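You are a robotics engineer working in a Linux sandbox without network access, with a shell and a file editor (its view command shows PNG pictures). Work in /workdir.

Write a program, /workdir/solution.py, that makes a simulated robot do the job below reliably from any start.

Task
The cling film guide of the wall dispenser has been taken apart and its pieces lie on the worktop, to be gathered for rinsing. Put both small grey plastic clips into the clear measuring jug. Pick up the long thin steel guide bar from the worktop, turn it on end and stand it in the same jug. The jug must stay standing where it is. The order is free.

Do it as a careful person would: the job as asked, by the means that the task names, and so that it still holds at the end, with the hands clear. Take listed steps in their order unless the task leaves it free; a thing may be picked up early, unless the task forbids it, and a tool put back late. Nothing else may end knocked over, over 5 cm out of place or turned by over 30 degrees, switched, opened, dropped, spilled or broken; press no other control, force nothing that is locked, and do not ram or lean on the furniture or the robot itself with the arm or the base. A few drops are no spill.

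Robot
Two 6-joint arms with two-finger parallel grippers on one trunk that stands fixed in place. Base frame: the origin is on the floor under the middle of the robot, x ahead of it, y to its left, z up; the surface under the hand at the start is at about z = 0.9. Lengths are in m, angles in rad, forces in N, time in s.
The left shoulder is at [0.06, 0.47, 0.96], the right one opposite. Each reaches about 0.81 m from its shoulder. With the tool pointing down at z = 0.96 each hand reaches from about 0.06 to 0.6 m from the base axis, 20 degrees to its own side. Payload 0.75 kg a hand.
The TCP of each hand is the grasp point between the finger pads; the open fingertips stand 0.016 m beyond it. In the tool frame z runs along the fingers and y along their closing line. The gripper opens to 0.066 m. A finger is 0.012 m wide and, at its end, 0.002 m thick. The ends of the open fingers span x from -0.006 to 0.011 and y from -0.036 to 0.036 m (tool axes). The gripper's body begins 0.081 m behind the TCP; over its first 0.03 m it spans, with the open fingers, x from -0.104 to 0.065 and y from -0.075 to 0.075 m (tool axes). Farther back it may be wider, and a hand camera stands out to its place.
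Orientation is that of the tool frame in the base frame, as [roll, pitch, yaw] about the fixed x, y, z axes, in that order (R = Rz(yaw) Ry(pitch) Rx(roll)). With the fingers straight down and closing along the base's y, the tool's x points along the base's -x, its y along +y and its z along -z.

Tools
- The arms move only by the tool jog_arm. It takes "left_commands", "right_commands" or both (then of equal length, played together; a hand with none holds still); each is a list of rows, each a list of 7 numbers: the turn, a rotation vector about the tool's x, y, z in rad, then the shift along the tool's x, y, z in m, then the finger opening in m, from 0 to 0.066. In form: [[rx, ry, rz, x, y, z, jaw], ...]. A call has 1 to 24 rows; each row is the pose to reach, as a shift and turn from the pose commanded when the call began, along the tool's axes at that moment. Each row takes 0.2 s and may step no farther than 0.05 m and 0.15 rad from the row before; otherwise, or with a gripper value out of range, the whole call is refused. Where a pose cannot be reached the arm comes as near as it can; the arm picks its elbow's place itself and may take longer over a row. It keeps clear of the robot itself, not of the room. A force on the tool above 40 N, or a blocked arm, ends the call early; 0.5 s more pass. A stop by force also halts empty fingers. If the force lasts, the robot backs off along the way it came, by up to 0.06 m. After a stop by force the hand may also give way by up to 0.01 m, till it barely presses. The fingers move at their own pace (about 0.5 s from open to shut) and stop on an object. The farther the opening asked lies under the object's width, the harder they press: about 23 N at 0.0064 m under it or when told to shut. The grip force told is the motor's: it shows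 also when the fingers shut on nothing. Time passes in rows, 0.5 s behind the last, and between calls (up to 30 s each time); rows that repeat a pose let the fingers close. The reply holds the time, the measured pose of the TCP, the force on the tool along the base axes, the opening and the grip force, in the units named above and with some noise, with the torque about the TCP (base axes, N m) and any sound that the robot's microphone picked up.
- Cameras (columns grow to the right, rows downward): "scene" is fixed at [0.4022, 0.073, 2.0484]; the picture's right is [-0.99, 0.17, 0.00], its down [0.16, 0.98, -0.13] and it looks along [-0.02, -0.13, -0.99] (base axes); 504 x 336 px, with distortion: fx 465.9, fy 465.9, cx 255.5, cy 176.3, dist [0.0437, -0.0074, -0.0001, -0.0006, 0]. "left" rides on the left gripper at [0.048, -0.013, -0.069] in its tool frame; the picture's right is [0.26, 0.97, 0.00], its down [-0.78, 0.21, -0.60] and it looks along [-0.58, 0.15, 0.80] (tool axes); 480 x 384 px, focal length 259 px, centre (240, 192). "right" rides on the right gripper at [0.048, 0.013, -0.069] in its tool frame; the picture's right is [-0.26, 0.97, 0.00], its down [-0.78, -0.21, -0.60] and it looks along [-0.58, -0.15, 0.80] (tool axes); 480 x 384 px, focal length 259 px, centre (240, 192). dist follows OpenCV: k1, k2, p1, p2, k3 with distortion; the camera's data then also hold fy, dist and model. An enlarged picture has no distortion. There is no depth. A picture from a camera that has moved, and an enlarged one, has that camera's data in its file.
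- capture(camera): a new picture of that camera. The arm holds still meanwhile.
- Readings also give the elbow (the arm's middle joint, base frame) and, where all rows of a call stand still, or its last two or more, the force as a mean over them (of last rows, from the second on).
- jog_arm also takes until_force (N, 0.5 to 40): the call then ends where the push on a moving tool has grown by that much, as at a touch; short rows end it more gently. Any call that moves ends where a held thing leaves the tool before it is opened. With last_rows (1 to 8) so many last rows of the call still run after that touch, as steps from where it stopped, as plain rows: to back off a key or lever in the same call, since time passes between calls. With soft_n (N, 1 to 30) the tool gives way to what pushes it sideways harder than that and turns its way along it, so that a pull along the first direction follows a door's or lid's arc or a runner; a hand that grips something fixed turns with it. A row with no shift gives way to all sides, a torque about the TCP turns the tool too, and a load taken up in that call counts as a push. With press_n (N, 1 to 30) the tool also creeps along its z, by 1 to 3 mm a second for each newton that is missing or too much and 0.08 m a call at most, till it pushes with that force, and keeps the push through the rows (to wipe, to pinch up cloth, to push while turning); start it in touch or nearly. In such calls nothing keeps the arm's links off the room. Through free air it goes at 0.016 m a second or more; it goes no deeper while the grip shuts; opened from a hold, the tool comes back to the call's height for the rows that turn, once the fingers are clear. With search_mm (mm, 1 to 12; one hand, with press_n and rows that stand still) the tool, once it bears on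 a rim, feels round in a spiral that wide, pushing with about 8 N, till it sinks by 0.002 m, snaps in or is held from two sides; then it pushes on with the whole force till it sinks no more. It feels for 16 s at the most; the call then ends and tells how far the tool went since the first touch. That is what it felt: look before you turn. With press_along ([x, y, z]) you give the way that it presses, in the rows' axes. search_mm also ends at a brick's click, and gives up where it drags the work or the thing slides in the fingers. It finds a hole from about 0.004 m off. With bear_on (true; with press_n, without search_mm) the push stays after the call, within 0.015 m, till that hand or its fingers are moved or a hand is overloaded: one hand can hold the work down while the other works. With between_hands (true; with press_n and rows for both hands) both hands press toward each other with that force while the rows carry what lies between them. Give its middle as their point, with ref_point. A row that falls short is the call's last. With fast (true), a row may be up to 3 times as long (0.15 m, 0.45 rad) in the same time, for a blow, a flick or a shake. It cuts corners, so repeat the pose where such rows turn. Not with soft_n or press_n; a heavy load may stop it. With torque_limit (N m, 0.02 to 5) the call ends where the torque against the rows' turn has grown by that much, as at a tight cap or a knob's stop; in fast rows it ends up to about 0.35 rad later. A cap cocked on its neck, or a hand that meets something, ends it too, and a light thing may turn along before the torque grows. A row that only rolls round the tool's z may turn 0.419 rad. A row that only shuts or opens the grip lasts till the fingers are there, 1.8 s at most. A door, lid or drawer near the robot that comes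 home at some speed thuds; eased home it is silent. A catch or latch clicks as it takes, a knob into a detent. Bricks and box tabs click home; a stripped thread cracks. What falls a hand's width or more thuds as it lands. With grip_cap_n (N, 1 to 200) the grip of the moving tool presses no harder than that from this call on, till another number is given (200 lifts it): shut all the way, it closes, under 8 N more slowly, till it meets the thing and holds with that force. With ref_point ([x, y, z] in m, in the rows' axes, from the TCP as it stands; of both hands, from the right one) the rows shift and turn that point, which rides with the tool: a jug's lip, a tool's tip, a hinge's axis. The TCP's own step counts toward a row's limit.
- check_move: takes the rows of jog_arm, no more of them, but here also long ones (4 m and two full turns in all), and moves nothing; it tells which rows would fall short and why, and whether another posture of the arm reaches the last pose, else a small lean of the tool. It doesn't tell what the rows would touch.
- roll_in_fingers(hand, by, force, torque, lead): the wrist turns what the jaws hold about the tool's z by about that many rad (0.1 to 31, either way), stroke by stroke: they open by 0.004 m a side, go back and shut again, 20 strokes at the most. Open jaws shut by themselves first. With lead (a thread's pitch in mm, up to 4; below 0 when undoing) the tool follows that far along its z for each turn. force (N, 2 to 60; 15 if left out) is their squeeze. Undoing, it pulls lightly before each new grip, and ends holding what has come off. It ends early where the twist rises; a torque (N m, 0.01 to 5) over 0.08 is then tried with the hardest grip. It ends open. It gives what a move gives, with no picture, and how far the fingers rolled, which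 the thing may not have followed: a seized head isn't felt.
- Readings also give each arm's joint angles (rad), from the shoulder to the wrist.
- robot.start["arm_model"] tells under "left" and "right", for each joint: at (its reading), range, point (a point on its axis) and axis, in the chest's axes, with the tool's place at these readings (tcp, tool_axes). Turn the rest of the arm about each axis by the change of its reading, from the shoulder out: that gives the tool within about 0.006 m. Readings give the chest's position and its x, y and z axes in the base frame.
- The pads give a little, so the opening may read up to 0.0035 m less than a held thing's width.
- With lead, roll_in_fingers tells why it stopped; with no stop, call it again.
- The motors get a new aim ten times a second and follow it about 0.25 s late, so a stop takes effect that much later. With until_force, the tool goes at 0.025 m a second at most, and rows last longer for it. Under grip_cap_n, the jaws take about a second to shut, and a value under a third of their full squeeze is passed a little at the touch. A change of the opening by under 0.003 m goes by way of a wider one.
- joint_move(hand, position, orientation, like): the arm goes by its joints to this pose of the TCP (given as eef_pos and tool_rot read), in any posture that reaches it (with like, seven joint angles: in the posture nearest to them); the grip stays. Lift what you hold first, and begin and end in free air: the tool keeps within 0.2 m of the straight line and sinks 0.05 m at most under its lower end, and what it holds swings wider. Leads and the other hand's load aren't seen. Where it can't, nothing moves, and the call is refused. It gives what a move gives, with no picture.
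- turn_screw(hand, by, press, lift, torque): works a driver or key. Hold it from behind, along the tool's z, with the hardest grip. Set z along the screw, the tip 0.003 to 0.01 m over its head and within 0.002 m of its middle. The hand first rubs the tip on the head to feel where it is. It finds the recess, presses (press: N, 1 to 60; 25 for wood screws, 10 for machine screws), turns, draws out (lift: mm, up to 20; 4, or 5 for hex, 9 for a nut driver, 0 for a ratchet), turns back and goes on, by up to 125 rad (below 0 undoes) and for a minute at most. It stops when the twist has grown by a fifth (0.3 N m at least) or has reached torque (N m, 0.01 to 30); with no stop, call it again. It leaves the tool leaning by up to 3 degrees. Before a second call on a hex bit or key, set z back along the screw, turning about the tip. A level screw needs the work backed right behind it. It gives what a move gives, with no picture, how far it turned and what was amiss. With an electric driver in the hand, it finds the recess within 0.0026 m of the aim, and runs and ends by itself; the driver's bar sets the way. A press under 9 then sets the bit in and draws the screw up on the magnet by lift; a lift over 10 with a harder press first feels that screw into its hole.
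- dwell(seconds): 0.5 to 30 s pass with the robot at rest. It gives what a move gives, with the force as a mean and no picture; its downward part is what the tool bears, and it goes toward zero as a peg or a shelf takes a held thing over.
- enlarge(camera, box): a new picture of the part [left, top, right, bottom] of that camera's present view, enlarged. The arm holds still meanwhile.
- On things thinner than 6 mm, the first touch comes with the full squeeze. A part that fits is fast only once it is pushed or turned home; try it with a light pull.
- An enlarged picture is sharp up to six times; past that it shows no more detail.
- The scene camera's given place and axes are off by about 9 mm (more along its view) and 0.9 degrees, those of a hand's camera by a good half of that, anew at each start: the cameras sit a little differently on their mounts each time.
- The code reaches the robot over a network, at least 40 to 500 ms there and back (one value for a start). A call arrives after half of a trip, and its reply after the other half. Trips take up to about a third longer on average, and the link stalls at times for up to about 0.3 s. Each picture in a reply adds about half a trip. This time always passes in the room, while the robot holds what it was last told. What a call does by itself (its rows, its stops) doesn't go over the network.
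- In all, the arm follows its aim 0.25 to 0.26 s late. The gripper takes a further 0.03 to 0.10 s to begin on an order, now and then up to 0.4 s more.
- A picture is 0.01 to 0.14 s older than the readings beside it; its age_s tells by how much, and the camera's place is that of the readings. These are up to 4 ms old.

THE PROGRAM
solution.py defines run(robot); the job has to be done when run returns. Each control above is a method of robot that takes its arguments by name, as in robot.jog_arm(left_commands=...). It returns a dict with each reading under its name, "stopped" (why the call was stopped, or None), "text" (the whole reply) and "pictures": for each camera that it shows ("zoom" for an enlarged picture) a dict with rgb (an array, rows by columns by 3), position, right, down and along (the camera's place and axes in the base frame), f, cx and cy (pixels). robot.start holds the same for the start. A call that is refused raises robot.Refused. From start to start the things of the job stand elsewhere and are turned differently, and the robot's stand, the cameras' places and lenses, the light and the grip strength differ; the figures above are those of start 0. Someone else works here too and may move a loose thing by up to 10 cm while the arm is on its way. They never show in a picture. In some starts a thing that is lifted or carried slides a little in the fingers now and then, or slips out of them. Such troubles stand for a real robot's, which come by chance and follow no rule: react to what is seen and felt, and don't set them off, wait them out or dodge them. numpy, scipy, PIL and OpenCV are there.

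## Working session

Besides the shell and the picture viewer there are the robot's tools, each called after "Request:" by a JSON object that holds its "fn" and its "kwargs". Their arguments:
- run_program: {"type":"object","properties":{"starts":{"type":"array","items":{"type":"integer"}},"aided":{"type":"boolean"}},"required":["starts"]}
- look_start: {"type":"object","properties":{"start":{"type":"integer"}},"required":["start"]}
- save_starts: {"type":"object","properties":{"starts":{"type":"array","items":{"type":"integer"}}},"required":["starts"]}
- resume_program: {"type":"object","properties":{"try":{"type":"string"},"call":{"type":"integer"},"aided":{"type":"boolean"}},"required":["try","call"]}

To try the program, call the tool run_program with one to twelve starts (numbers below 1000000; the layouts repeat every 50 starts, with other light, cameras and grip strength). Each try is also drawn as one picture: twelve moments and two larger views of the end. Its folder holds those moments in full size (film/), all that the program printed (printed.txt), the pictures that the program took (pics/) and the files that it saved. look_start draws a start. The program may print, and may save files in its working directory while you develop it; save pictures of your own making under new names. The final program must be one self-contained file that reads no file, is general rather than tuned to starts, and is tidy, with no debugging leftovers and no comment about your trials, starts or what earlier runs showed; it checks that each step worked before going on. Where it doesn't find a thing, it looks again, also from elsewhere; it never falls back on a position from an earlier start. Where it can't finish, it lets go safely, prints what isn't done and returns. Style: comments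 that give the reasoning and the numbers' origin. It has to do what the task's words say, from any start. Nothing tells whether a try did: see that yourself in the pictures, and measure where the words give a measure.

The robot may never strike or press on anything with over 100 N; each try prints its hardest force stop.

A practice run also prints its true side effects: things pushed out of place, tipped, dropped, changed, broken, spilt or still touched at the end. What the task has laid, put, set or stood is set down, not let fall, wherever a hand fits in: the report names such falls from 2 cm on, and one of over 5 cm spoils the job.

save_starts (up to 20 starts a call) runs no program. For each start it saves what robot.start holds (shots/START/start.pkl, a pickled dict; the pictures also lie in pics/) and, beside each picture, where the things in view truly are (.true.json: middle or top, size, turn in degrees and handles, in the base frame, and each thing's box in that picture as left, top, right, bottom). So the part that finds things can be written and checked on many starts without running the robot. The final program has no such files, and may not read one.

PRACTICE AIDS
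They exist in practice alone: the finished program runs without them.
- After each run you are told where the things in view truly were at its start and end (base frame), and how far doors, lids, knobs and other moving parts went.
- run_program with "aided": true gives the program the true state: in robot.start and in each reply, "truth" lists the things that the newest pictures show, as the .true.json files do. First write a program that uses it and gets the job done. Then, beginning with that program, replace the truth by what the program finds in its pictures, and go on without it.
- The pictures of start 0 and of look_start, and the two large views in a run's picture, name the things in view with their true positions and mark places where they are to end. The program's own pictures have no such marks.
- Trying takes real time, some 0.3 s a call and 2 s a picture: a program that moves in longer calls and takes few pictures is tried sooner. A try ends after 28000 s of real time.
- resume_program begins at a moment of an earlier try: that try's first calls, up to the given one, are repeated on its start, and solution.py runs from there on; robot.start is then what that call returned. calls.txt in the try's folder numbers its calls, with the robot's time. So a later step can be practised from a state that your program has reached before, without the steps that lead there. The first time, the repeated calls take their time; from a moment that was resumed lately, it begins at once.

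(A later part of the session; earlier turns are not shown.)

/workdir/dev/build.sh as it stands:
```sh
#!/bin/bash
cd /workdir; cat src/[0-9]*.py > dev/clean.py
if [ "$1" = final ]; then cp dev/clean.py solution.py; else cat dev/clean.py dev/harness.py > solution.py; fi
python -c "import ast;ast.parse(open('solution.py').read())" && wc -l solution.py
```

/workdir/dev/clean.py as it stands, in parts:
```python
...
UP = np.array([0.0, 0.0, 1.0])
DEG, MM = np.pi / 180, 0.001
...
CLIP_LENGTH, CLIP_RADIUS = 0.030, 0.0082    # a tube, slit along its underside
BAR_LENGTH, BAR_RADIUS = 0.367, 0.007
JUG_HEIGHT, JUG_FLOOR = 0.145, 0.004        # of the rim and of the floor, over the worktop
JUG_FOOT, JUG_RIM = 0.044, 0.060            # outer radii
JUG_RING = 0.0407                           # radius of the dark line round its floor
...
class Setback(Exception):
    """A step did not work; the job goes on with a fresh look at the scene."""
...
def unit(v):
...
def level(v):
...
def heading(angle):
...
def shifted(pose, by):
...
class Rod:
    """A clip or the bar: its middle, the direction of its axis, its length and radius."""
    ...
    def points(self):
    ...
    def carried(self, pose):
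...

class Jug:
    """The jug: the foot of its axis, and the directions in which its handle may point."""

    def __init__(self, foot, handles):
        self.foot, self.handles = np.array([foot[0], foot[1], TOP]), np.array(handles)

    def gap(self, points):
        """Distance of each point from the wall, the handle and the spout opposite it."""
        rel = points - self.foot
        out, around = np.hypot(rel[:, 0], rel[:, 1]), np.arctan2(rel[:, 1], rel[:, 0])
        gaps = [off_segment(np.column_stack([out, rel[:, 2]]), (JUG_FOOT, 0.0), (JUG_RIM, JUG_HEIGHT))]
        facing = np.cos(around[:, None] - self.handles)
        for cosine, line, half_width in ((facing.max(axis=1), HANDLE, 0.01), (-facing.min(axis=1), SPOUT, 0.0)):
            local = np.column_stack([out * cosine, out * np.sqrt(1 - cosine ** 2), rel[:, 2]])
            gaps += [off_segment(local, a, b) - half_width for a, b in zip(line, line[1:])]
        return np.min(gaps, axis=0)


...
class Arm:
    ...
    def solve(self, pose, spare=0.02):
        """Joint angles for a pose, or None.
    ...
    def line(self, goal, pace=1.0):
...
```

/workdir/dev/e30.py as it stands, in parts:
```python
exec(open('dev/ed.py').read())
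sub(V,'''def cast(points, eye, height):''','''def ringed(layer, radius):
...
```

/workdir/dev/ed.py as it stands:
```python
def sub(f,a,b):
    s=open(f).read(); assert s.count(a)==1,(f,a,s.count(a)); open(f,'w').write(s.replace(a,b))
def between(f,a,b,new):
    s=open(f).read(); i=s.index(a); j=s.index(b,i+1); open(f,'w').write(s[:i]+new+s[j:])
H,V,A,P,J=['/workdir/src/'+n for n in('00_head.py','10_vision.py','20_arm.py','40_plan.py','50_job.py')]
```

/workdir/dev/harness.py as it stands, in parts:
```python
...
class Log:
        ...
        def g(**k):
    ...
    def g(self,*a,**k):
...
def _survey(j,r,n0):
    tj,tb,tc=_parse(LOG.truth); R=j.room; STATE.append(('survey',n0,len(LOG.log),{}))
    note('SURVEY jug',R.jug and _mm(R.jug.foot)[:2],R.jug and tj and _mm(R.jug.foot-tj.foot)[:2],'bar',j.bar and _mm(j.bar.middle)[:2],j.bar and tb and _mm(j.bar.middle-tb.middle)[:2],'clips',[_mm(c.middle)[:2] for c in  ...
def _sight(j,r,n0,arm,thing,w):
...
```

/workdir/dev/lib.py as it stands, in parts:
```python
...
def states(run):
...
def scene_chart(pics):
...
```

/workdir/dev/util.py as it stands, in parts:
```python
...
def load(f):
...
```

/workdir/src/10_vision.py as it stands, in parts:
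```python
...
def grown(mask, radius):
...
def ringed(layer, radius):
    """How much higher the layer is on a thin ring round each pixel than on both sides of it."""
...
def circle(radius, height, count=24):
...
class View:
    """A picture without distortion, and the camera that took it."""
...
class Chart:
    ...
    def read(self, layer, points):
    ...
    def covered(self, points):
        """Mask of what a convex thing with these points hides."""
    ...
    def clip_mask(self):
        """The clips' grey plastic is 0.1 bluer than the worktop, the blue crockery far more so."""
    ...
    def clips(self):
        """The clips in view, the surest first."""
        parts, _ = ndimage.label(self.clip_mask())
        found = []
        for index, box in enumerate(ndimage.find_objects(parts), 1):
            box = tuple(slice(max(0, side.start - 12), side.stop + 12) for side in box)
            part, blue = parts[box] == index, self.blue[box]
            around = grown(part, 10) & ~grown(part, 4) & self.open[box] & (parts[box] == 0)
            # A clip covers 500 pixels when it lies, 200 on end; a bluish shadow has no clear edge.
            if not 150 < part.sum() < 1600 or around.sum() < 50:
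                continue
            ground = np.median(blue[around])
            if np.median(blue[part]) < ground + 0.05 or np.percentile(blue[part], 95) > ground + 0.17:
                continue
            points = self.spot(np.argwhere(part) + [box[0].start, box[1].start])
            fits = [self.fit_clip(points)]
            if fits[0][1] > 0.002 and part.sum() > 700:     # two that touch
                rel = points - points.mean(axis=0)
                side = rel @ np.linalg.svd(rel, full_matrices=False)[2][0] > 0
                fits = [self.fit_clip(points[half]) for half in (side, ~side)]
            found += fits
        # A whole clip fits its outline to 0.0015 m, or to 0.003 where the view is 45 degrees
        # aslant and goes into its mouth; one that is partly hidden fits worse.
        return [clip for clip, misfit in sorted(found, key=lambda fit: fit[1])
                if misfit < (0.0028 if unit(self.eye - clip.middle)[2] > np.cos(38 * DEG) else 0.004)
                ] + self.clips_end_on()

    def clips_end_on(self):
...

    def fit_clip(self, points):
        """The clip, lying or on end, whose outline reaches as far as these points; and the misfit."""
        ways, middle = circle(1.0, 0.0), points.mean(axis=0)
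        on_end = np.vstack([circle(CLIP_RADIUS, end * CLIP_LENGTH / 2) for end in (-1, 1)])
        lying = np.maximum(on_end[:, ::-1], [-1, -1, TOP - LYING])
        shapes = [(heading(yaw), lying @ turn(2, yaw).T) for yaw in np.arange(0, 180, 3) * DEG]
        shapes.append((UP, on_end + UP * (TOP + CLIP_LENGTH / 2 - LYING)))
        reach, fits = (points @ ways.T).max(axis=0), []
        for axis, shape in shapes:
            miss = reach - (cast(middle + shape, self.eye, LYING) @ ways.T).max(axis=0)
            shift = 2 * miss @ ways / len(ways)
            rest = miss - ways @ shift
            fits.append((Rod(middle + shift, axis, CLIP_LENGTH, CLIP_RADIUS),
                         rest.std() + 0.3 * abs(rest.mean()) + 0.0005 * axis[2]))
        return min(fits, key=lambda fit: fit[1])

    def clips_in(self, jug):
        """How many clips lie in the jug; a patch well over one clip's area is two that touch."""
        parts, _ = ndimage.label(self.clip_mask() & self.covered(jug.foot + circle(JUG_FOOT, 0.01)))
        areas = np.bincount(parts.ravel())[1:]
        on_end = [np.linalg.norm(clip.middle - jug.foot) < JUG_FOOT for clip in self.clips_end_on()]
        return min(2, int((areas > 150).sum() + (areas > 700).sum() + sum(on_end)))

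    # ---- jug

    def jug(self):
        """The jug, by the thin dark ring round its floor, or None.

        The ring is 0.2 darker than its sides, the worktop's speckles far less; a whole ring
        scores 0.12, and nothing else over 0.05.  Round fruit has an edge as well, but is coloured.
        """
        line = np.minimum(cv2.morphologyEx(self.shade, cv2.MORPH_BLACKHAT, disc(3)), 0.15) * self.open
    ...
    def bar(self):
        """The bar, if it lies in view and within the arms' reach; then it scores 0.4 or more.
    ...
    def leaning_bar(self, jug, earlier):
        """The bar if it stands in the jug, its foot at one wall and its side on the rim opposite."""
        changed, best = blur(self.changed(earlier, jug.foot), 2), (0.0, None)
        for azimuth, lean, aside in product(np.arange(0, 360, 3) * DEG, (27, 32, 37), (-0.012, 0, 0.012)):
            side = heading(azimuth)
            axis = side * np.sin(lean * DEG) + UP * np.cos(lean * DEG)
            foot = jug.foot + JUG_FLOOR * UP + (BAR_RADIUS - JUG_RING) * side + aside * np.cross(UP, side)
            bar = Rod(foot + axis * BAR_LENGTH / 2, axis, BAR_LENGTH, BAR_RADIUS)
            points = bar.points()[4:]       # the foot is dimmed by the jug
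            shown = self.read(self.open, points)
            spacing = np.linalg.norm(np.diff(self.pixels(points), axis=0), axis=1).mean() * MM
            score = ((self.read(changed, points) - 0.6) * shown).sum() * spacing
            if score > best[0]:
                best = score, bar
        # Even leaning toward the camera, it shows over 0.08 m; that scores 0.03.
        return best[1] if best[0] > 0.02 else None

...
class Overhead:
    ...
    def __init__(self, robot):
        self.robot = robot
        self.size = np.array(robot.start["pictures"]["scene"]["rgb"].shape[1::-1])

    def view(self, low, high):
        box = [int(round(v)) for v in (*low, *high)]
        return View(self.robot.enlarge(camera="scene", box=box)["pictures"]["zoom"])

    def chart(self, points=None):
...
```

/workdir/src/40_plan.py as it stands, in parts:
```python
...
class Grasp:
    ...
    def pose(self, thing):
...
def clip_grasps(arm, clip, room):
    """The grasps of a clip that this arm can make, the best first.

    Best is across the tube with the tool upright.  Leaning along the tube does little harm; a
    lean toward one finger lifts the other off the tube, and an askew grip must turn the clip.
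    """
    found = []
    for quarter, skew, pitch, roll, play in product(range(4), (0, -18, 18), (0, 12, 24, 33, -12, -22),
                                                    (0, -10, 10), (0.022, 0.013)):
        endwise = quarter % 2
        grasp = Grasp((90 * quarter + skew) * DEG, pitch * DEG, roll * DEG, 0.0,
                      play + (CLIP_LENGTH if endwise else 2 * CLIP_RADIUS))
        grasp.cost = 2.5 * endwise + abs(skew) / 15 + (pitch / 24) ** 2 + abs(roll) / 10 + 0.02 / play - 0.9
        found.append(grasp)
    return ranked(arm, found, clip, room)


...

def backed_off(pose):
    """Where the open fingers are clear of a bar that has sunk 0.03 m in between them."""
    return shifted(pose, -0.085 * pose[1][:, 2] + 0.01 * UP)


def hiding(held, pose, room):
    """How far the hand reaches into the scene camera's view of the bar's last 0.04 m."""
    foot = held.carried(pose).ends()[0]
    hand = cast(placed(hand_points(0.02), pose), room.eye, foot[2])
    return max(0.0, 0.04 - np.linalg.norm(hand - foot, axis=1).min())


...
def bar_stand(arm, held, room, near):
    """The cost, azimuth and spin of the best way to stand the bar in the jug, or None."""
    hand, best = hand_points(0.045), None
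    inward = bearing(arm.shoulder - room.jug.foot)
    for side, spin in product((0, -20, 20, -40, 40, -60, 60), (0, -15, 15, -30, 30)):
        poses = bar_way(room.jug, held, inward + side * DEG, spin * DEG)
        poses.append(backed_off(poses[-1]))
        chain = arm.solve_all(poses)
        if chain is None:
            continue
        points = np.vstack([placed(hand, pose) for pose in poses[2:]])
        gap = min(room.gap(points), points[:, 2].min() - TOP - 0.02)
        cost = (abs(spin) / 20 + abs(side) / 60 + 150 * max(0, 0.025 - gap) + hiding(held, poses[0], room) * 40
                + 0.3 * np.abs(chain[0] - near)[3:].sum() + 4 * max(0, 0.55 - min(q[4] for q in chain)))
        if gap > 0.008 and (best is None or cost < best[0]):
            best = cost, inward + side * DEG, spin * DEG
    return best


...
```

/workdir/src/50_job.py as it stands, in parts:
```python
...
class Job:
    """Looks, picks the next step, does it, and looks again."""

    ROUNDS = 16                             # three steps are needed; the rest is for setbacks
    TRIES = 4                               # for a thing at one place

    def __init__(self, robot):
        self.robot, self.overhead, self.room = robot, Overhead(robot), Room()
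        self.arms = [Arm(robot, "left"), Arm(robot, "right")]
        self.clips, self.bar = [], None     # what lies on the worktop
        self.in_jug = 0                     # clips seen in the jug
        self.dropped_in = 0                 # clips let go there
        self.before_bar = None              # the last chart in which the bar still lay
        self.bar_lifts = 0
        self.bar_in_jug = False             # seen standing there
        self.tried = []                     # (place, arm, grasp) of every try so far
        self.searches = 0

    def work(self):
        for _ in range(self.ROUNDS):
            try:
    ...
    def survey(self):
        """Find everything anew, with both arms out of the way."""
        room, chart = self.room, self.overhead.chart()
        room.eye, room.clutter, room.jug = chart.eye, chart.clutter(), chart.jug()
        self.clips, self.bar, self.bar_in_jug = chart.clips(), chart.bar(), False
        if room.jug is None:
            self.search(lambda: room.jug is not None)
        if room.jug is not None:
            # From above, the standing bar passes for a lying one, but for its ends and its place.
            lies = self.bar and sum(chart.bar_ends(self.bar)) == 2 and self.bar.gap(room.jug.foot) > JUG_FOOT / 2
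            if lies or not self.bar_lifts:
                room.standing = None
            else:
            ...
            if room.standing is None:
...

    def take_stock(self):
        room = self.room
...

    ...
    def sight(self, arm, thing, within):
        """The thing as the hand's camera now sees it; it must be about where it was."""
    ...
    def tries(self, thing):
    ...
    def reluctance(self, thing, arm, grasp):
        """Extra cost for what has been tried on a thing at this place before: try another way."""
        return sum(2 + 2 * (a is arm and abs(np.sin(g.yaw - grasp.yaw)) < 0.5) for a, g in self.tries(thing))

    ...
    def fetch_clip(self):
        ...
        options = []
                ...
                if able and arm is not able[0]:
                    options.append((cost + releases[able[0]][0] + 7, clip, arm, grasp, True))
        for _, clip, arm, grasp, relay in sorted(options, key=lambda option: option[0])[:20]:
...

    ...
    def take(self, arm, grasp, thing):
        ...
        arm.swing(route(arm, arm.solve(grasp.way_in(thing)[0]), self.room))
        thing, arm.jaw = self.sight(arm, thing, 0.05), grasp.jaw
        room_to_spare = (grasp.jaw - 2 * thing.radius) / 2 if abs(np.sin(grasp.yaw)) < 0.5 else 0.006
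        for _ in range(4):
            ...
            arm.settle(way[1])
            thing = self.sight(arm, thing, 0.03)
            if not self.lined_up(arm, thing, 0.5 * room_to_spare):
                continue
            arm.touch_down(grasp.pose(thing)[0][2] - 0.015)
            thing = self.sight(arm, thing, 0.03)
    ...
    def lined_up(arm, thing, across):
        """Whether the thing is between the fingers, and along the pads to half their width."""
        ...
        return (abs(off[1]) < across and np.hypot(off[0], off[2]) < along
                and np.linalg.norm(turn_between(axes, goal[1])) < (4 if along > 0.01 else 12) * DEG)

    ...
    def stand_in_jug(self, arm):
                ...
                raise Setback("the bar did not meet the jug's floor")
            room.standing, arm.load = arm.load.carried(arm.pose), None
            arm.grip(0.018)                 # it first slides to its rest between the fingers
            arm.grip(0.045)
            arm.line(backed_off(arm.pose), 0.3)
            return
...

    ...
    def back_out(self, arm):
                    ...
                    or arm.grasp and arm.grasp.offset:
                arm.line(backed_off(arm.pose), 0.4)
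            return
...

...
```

```bash
cd /workdir && cat > dev/e31.py <<'E'
exec(open('dev/ed.py').read())
between(V,'''        return [clip for clip, misfit in sorted(found''','''    def fit_clip(''','''        return [clip for clip, misfit in sorted(found, key=lambda fit: fit[1])
                if misfit < (0.0028 if unit(self.eye - clip.middle)[2] > np.cos(38 * DEG) else 0.004)]

''')
between(V,'''    def clips_in(self, jug):''','''    # ---- jug''','''    def clips_in(self, jug):
        """How many clips are in the jug; a patch well over one clip's area is two that touch.

        One that stands on end shows only as a thin blue ring: it scores 0.03, the floor 0.013.
        """
        lying = self.clip_mask() & self.covered(jug.foot + circle(JUG_FOOT, 0.01))
        areas = np.bincount(ndimage.label(lying)[0].ravel())[1:]
        floor = self.covered(jug.foot + circle(JUG_RING - 0.004, 0.02)) & ~grown(lying, 7)
        rings = ringed(self.blue * ~grown(lying, 3), CLIP_RADIUS - 0.0007)
        on_end = ndimage.label(grown(floor & (rings > 0.02), 4))[1]
        return min(2, int((areas > 150).sum() + (areas > 700).sum() + on_end))

''')
# standing bar model shared by vision and planning
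sub(H,'''class Jug:''','''def bar_in(jug, azimuth, lean=32 * DEG, aside=0.0):
    """The bar leaning in the jug; with its foot at one wall it meets the rim at 32 degrees."""
    side = heading(azimuth)
    axis = side * np.sin(lean) + UP * np.cos(lean)
    foot = jug.foot + JUG_FLOOR * UP + (BAR_RADIUS - JUG_RING) * side + aside * np.cross(UP, side)
    return Rod(foot + axis * BAR_LENGTH / 2, axis, BAR_LENGTH, BAR_RADIUS)


class Jug:''')
between(V,'''            side = heading(azimuth)
            axis = side * np.sin(lean * DEG)''','''            points = bar.points()[4:]''','''            bar = bar_in(jug, azimuth, lean * DEG, aside)
''')
sub(V,'''        self.size = np.array(robot.start["pictures"]["scene"]["rgb"].shape[1::-1])
''','''        self.size = np.array(robot.start["pictures"]["scene"]["rgb"].shape[1::-1])
        self.shift = np.zeros(3)            # brings what it sees to where the hands find it
''')
sub(V,'''        return View(self.robot.enlarge(camera="scene", box=box)["pictures"]["zoom"])
''','''        view = View(self.robot.enlarge(camera="scene", box=box)["pictures"]["zoom"])
        view.eye += self.shift
        return view
''')
between(P,'''def backed_off(pose):''','''def hiding(''','''def backed_off(arm, pose):
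    """The hand drawn back from a bar that it let go, as far as the arm's folding allows.

    Tipping to its rest, the bar sinks 0.045 m in between the fingers, and 0.07 if it stood
    8 degrees steeper than reckoned; 0.13 m leaves room to swing away even then.
    """
    poses = [shifted(pose, -far * pose[1][:, 2] + 0.01 * UP) for far in (0.13, 0.115, 0.1, 0.085)]
    return next((back for back in poses if arm.solve(back) is not None), poses[-1])


''')
sub(P,'poses.append(backed_off(poses[-1]))','poses.append(backed_off(arm, poses[-1]))')
sub(P,'''        cost = (abs(spin) / 20 + abs(side) / 60 + 150 * max(0, 0.025 - gap) + hiding(held, poses[0], room) * 40
                + 0.3 * np.abs(chain[0] - near)[3:].sum() + 4 * max(0, 0.55 - min(q[4] for q in chain)))
''','''        cramped = 0.13 - np.linalg.norm(poses[-1][0] - poses[-2][0])
        cost = (abs(spin) / 20 + abs(side) / 60 + 150 * max(0, 0.025 - gap) + 40 * cramped
                + 40 * hiding(held, poses[0], room) + 0.3 * np.abs(chain[0] - near)[3:].sum()
                + 4 * max(0, 0.55 - min(q[4] for q in chain)))
''')
sub(P,'(pitch / 24) ** 2','(pitch / 20) ** 2')
sub(J,'ROUNDS = 16 ','ROUNDS = 20 '); sub(J,'TRIES = 4 ','TRIES = 6 ')
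sub(J,'''        return sum(2 + 2 * (a is arm and abs(np.sin(g.yaw - grasp.yaw)) < 0.5) for a, g in self.tries(thing))''',
'''        return sum(1 + (a is arm) * (3 + 2 * (abs(np.sin(g.yaw - grasp.yaw)) < 0.5)) for a, g in self.tries(thing))''')
sub(J,'releases[able[0]][0] + 7','releases[able[0]][0] + 4')
sub(J,'(4 if along > 0.01 else 12)','(8 if along > 0.01 else 12)')
sub(J,'''            room.standing, arm.load = arm.load.carried(arm.pose), None''','''            room.standing, arm.load = bar_in(room.jug, plan[1]), None''')
sub(J,'arm.line(backed_off(arm.pose), 0.3)','arm.line(backed_off(arm, arm.pose), 0.3)')
sub(J,'arm.line(backed_off(arm.pose), 0.4)','arm.line(backed_off(arm, arm.pose), 0.4)')
# calibration of the scene camera
sub(J,'''        self.searches = 0
''','''        self.searches = 0
        self.disputed = None                # a clip as a hand saw it, far from where it should be
        self.aligned = False                # the scene camera has been checked against a hand
''')
sub(J,'''        room, chart = self.room, self.overhead.chart()
        room.eye''','''        room, chart = self.room, self.overhead.chart()
        if self.disputed is not None:
            chart = self.settle_dispute(chart)
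        room.eye''')
sub(J,'''    def take_stock(self):''','''    def align(self, seen, known):
        """Correct the scene camera by a clip that a hand sees from close by.

        Its 0.009 m and 0.9 degrees put everything some 0.02 m off, which is all the room that the
        fingers have in the jug.  Three quarters of a difference are put down to it, the rest to
        the arm.  A larger one may as well mean that the clip was moved: a new survey will tell.
        """
        off = level(seen.middle - known.middle)
        if self.aligned or self.room.standing is not None:
            return
        if np.linalg.norm(off) > 0.022:
            self.disputed = seen
            self.tried.pop()                # the grasp is not at fault
            raise Setback("the hand and the scene camera disagree about a clip's place")
        self.overhead.shift += 0.75 * off
        self.room.jug.foot += 0.75 * off
        self.aligned = True

    def settle_dispute(self, chart):
        """What still lies between the hand's sighting and this later chart is the camera's error."""
        offs = [level(self.disputed.middle - clip.middle) for clip in chart.clips()]
        off = min(offs, key=np.linalg.norm, default=UP)
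        self.disputed, self.aligned = None, True
        if np.linalg.norm(off) > 0.06:
            return chart
        self.overhead.shift += 0.85 * off
        return self.overhead.chart()

    def take_stock(self):''')
sub(J,'''            thing = self.sight(arm, thing, 0.03)
            if not self.lined_up(arm, thing, 0.5 * room_to_spare):''','''            thing = self.sight(arm, thing, 0.03)
            if known is not self.bar:
                self.align(thing, known)
            if not self.lined_up(arm, thing, 0.5 * room_to_spare):''')
E
python dev/e31.py; sed -i "s/'in',j.in_jug,'standing'/'shift',_mm(j.overhead.shift)[:2],'in',j.in_jug,'standing'/" dev/harness.py; dev/build.sh; cat > dev/v22.py <<'E'
exec(open('dev/lib.py').read())
for run in sorted(os.path.basename(r) for p in sys.argv[1:] for r in glob.glob('runs/%s*'%p)):
    S,L,P=states(run); out=[]
    for k,a,b,d,pics in S:
        if k=='survey':
            ch=scene_chart(pics); j=ch.jug(); out.append(ch.clips_in(j) if j else -1)
    print(run,*out)
E
python dev/v22.py 013 014 & python dev/p2.py | cut -c1-140; wait
```

```text
1567 solution.py
 0 rel [35, 10] clip [1.1, None] clip [3.8, 0.1] bar [None, (0.1, 1.1)] t 1.0 0.7 0.4
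 1 rel [30, -20] clip [0.2, 0.4] clip [None, 0.1] bar [None, (0.1, 1.1)] t 1.9 1.4 0.5
 2 rel [15, 25] clip [0.1, None] clip [4.2, 5.2] bar [(0.1, 1.4), (0.8, 2.3)] t 0.8 1.6 0.3
 3 rel [-10, 35] clip [0.5, 0.1] bar [(4.2, 1.2), None] 
 4 rel [0, 20] clip [0.1, 0.4] clip [0.0, 0.4] bar [(0.7, 1.1), (0.7, 1.3)] 
 5 rel [None, -20] clip [3.6, 0.1] clip [None, 0.1] bar [None, (0.1, 1.1)] 
 6 rel [15, 15] clip [0.4, 0.1] clip [3.6, 0.1] bar [None, (0.2, 0.9)] 
 7 rel [25, 0] clip [0.1, None] bar [None, (5.2, 1.3)] 
 8 rel [None, -10] clip [5.3, 0.0] clip [None, 0.1] bar [None, (0.1, 1.0)] 
 9 rel [15, 5] clip [0.1, 5.3] clip [1.5, 0.1] bar [(0.1, 2.0), (0.1, 1.1)] 
10 rel [None, 0] clip [0.2, 5.7] clip [None, 2.4] bar [None, (0.1, 1.1)] 
11 rel [15, 0] clip [0.2, 0.5] clip [0.4, 0.1] bar [(0.7, 1.2), (0.1, 1.1)] 
12 rel [0, 10] clip [0.1, 5.0] clip [None, 0.5] bar [(3.0, 1.1), (0.7, 1.0)] 
13 rel [5, 15] clip [1.5, 0.1] bar [(3.2, 1.1), (0.8, 1.2)] 
14 rel [20, 5] clip [1.2, 0.1] clip [None, 0.1] bar [(1.3, 1.4), (0.1, 1.0)] 
15 rel [25, -5] clip [1.4, 0.1] clip [0.4, 0.1] bar [None, (1.7, 1.2)] 
16 rel [25, 0] clip [None, 2.0] bar [None, (0.1, 1.0)] 
17 rel [-10, None] clip [0.1, None] clip [1.4, 0.0] bar [(0.1, 1.0), None] 
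18 rel [10, 5] clip [1.2, 0.1] clip [0.1, 0.4] bar [(0.7, 1.5), (0.1, 1.1)] 
19 rel [15, 15] clip [0.0, None] clip [0.5, 0.0] bar [(0.7, 1.2), (0.1, 1.1)] 
20 rel [5, 10] clip [0.5, 0.0] clip [0.9, 0.8] bar [(4.4, 1.1), (2.7, 1.1)] 
21 rel [20, 20] clip [0.4, 0.1] clip [None, 0.0] bar [(0.7, 1.4), (2.9, 2.2)] 
22 rel [5, 35] clip [0.2, 2.5] clip [None, 0.1] bar [(2.3, 1.0), (0.8, 3.2)] 
23 rel [-10, 30] clip [0.1, None] clip [0.4, 0.1] bar [(4.1, 1.3), None] 
24 rel [20, 5] clip [0.0, 1.4] clip [None, 0.0] bar [(0.7, 1.6), (0.6, 1.3)] 
25 rel [10, 15] clip [0.0, 1.4] clip [0.4, 0.2] bar [(2.2, 1.1), (3.6, 1.5)] 
26 rel [25, 10] clip [0.2, 0.4] clip [None, 0.1] bar [None, (0.1, 1.6)] 
27 rel [25, -10] clip [1.4, 0.2] clip [0.3, 0.1] bar [None, (0.1, 1.0)] 
28 rel [10, 15] clip [0.2, 5.0] clip [2.7, 0.1] bar [(0.1, 1.2), (0.1, 2.4)] 
29 rel [5, 0] clip [0.3, 3.8] clip [None, 0.7] bar [(4.9, 1.1), (1.1, 1.4)] 
30 rel [15, 25] clip [0.1, 0.4] clip [1.2, 0.1] bar [(0.1, 1.2), None] 
31 rel [10, 20] clip [0.1, 0.4] clip [0.4, 0.1] bar [(0.1, 1.1), (0.7, 1.3)] 
32 rel [-10, 20] clip [0.1, 1.4] clip [None, 0.0] bar [(2.1, 1.1), (0.8, 1.3)] 
33 rel [0, 20] clip [0.0, 0.5] clip [2.7, 0.1] bar [(2.8, 1.1), (0.1, 1.1)] 
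34 rel [20, 5] clip [1.1, 0.1] clip [1.4, 0.0] bar [(0.7, 1.3), (0.1, 1.2)] 
35 rel [10, -10] clip [3.5, None] clip [1.1, 0.1] bar [(0.1, 1.7), (6.1, 1.0)] 
36 rel [None, -5] clip [0.1, 4.0] clip [3.8, 0.1] bar [None, (0.1, 1.1)] 
37 rel [15, -15] clip [1.4, 1.0] clip [4.0, 0.1] bar [(2.9, 1.5), (8.6, 1.1)] 
38 rel [25, -10] clip [1.5, 1.4] clip [None, 0.1] bar [None, (0.1, 1.1)] 
39 rel [None, 15] clip [None, 1.5] bar [None, (0.1, 1.1)] 
013_start0 0 1 1 1 2 2
013_start1 0 1 2 2
013_start2 0 1 2 1
013_start5 0 1 2 2
013_start7 0 1 1 2 1
013_start8 0 1 1 2 2
014_start10 0 1 1 1 1 1 1 0
014_start11 0 1 2 2 2
014_start12 0 0 1 2 2
014_start13 0 1 2 2
014_start14 0 1 2 2
014_start15 0 1 2 2
014_start16 0 1 2 1
014_start9 0 0 1 2 2
```

```bash
cd /workdir && cat > dev/e32.py <<'E'
exec(open('dev/ed.py').read())
sub(J,'''        thing, arm.jaw = self.sight(arm, thing, 0.05), grasp.jaw
''','''        # The two cameras differ by 0.05 m at most, unless the thing is still there at a second try.
        thing, arm.jaw = self.sight(arm, thing, 0.05 if len(self.tries(known)) < 2 else 0.075), grasp.jaw
''')
sub(J,'''        if np.linalg.norm(off) > 0.06:
''','''        if np.linalg.norm(off) > 0.075:
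''')
E
python dev/e32.py; dev/build.sh
```

```text
1568 solution.py
```

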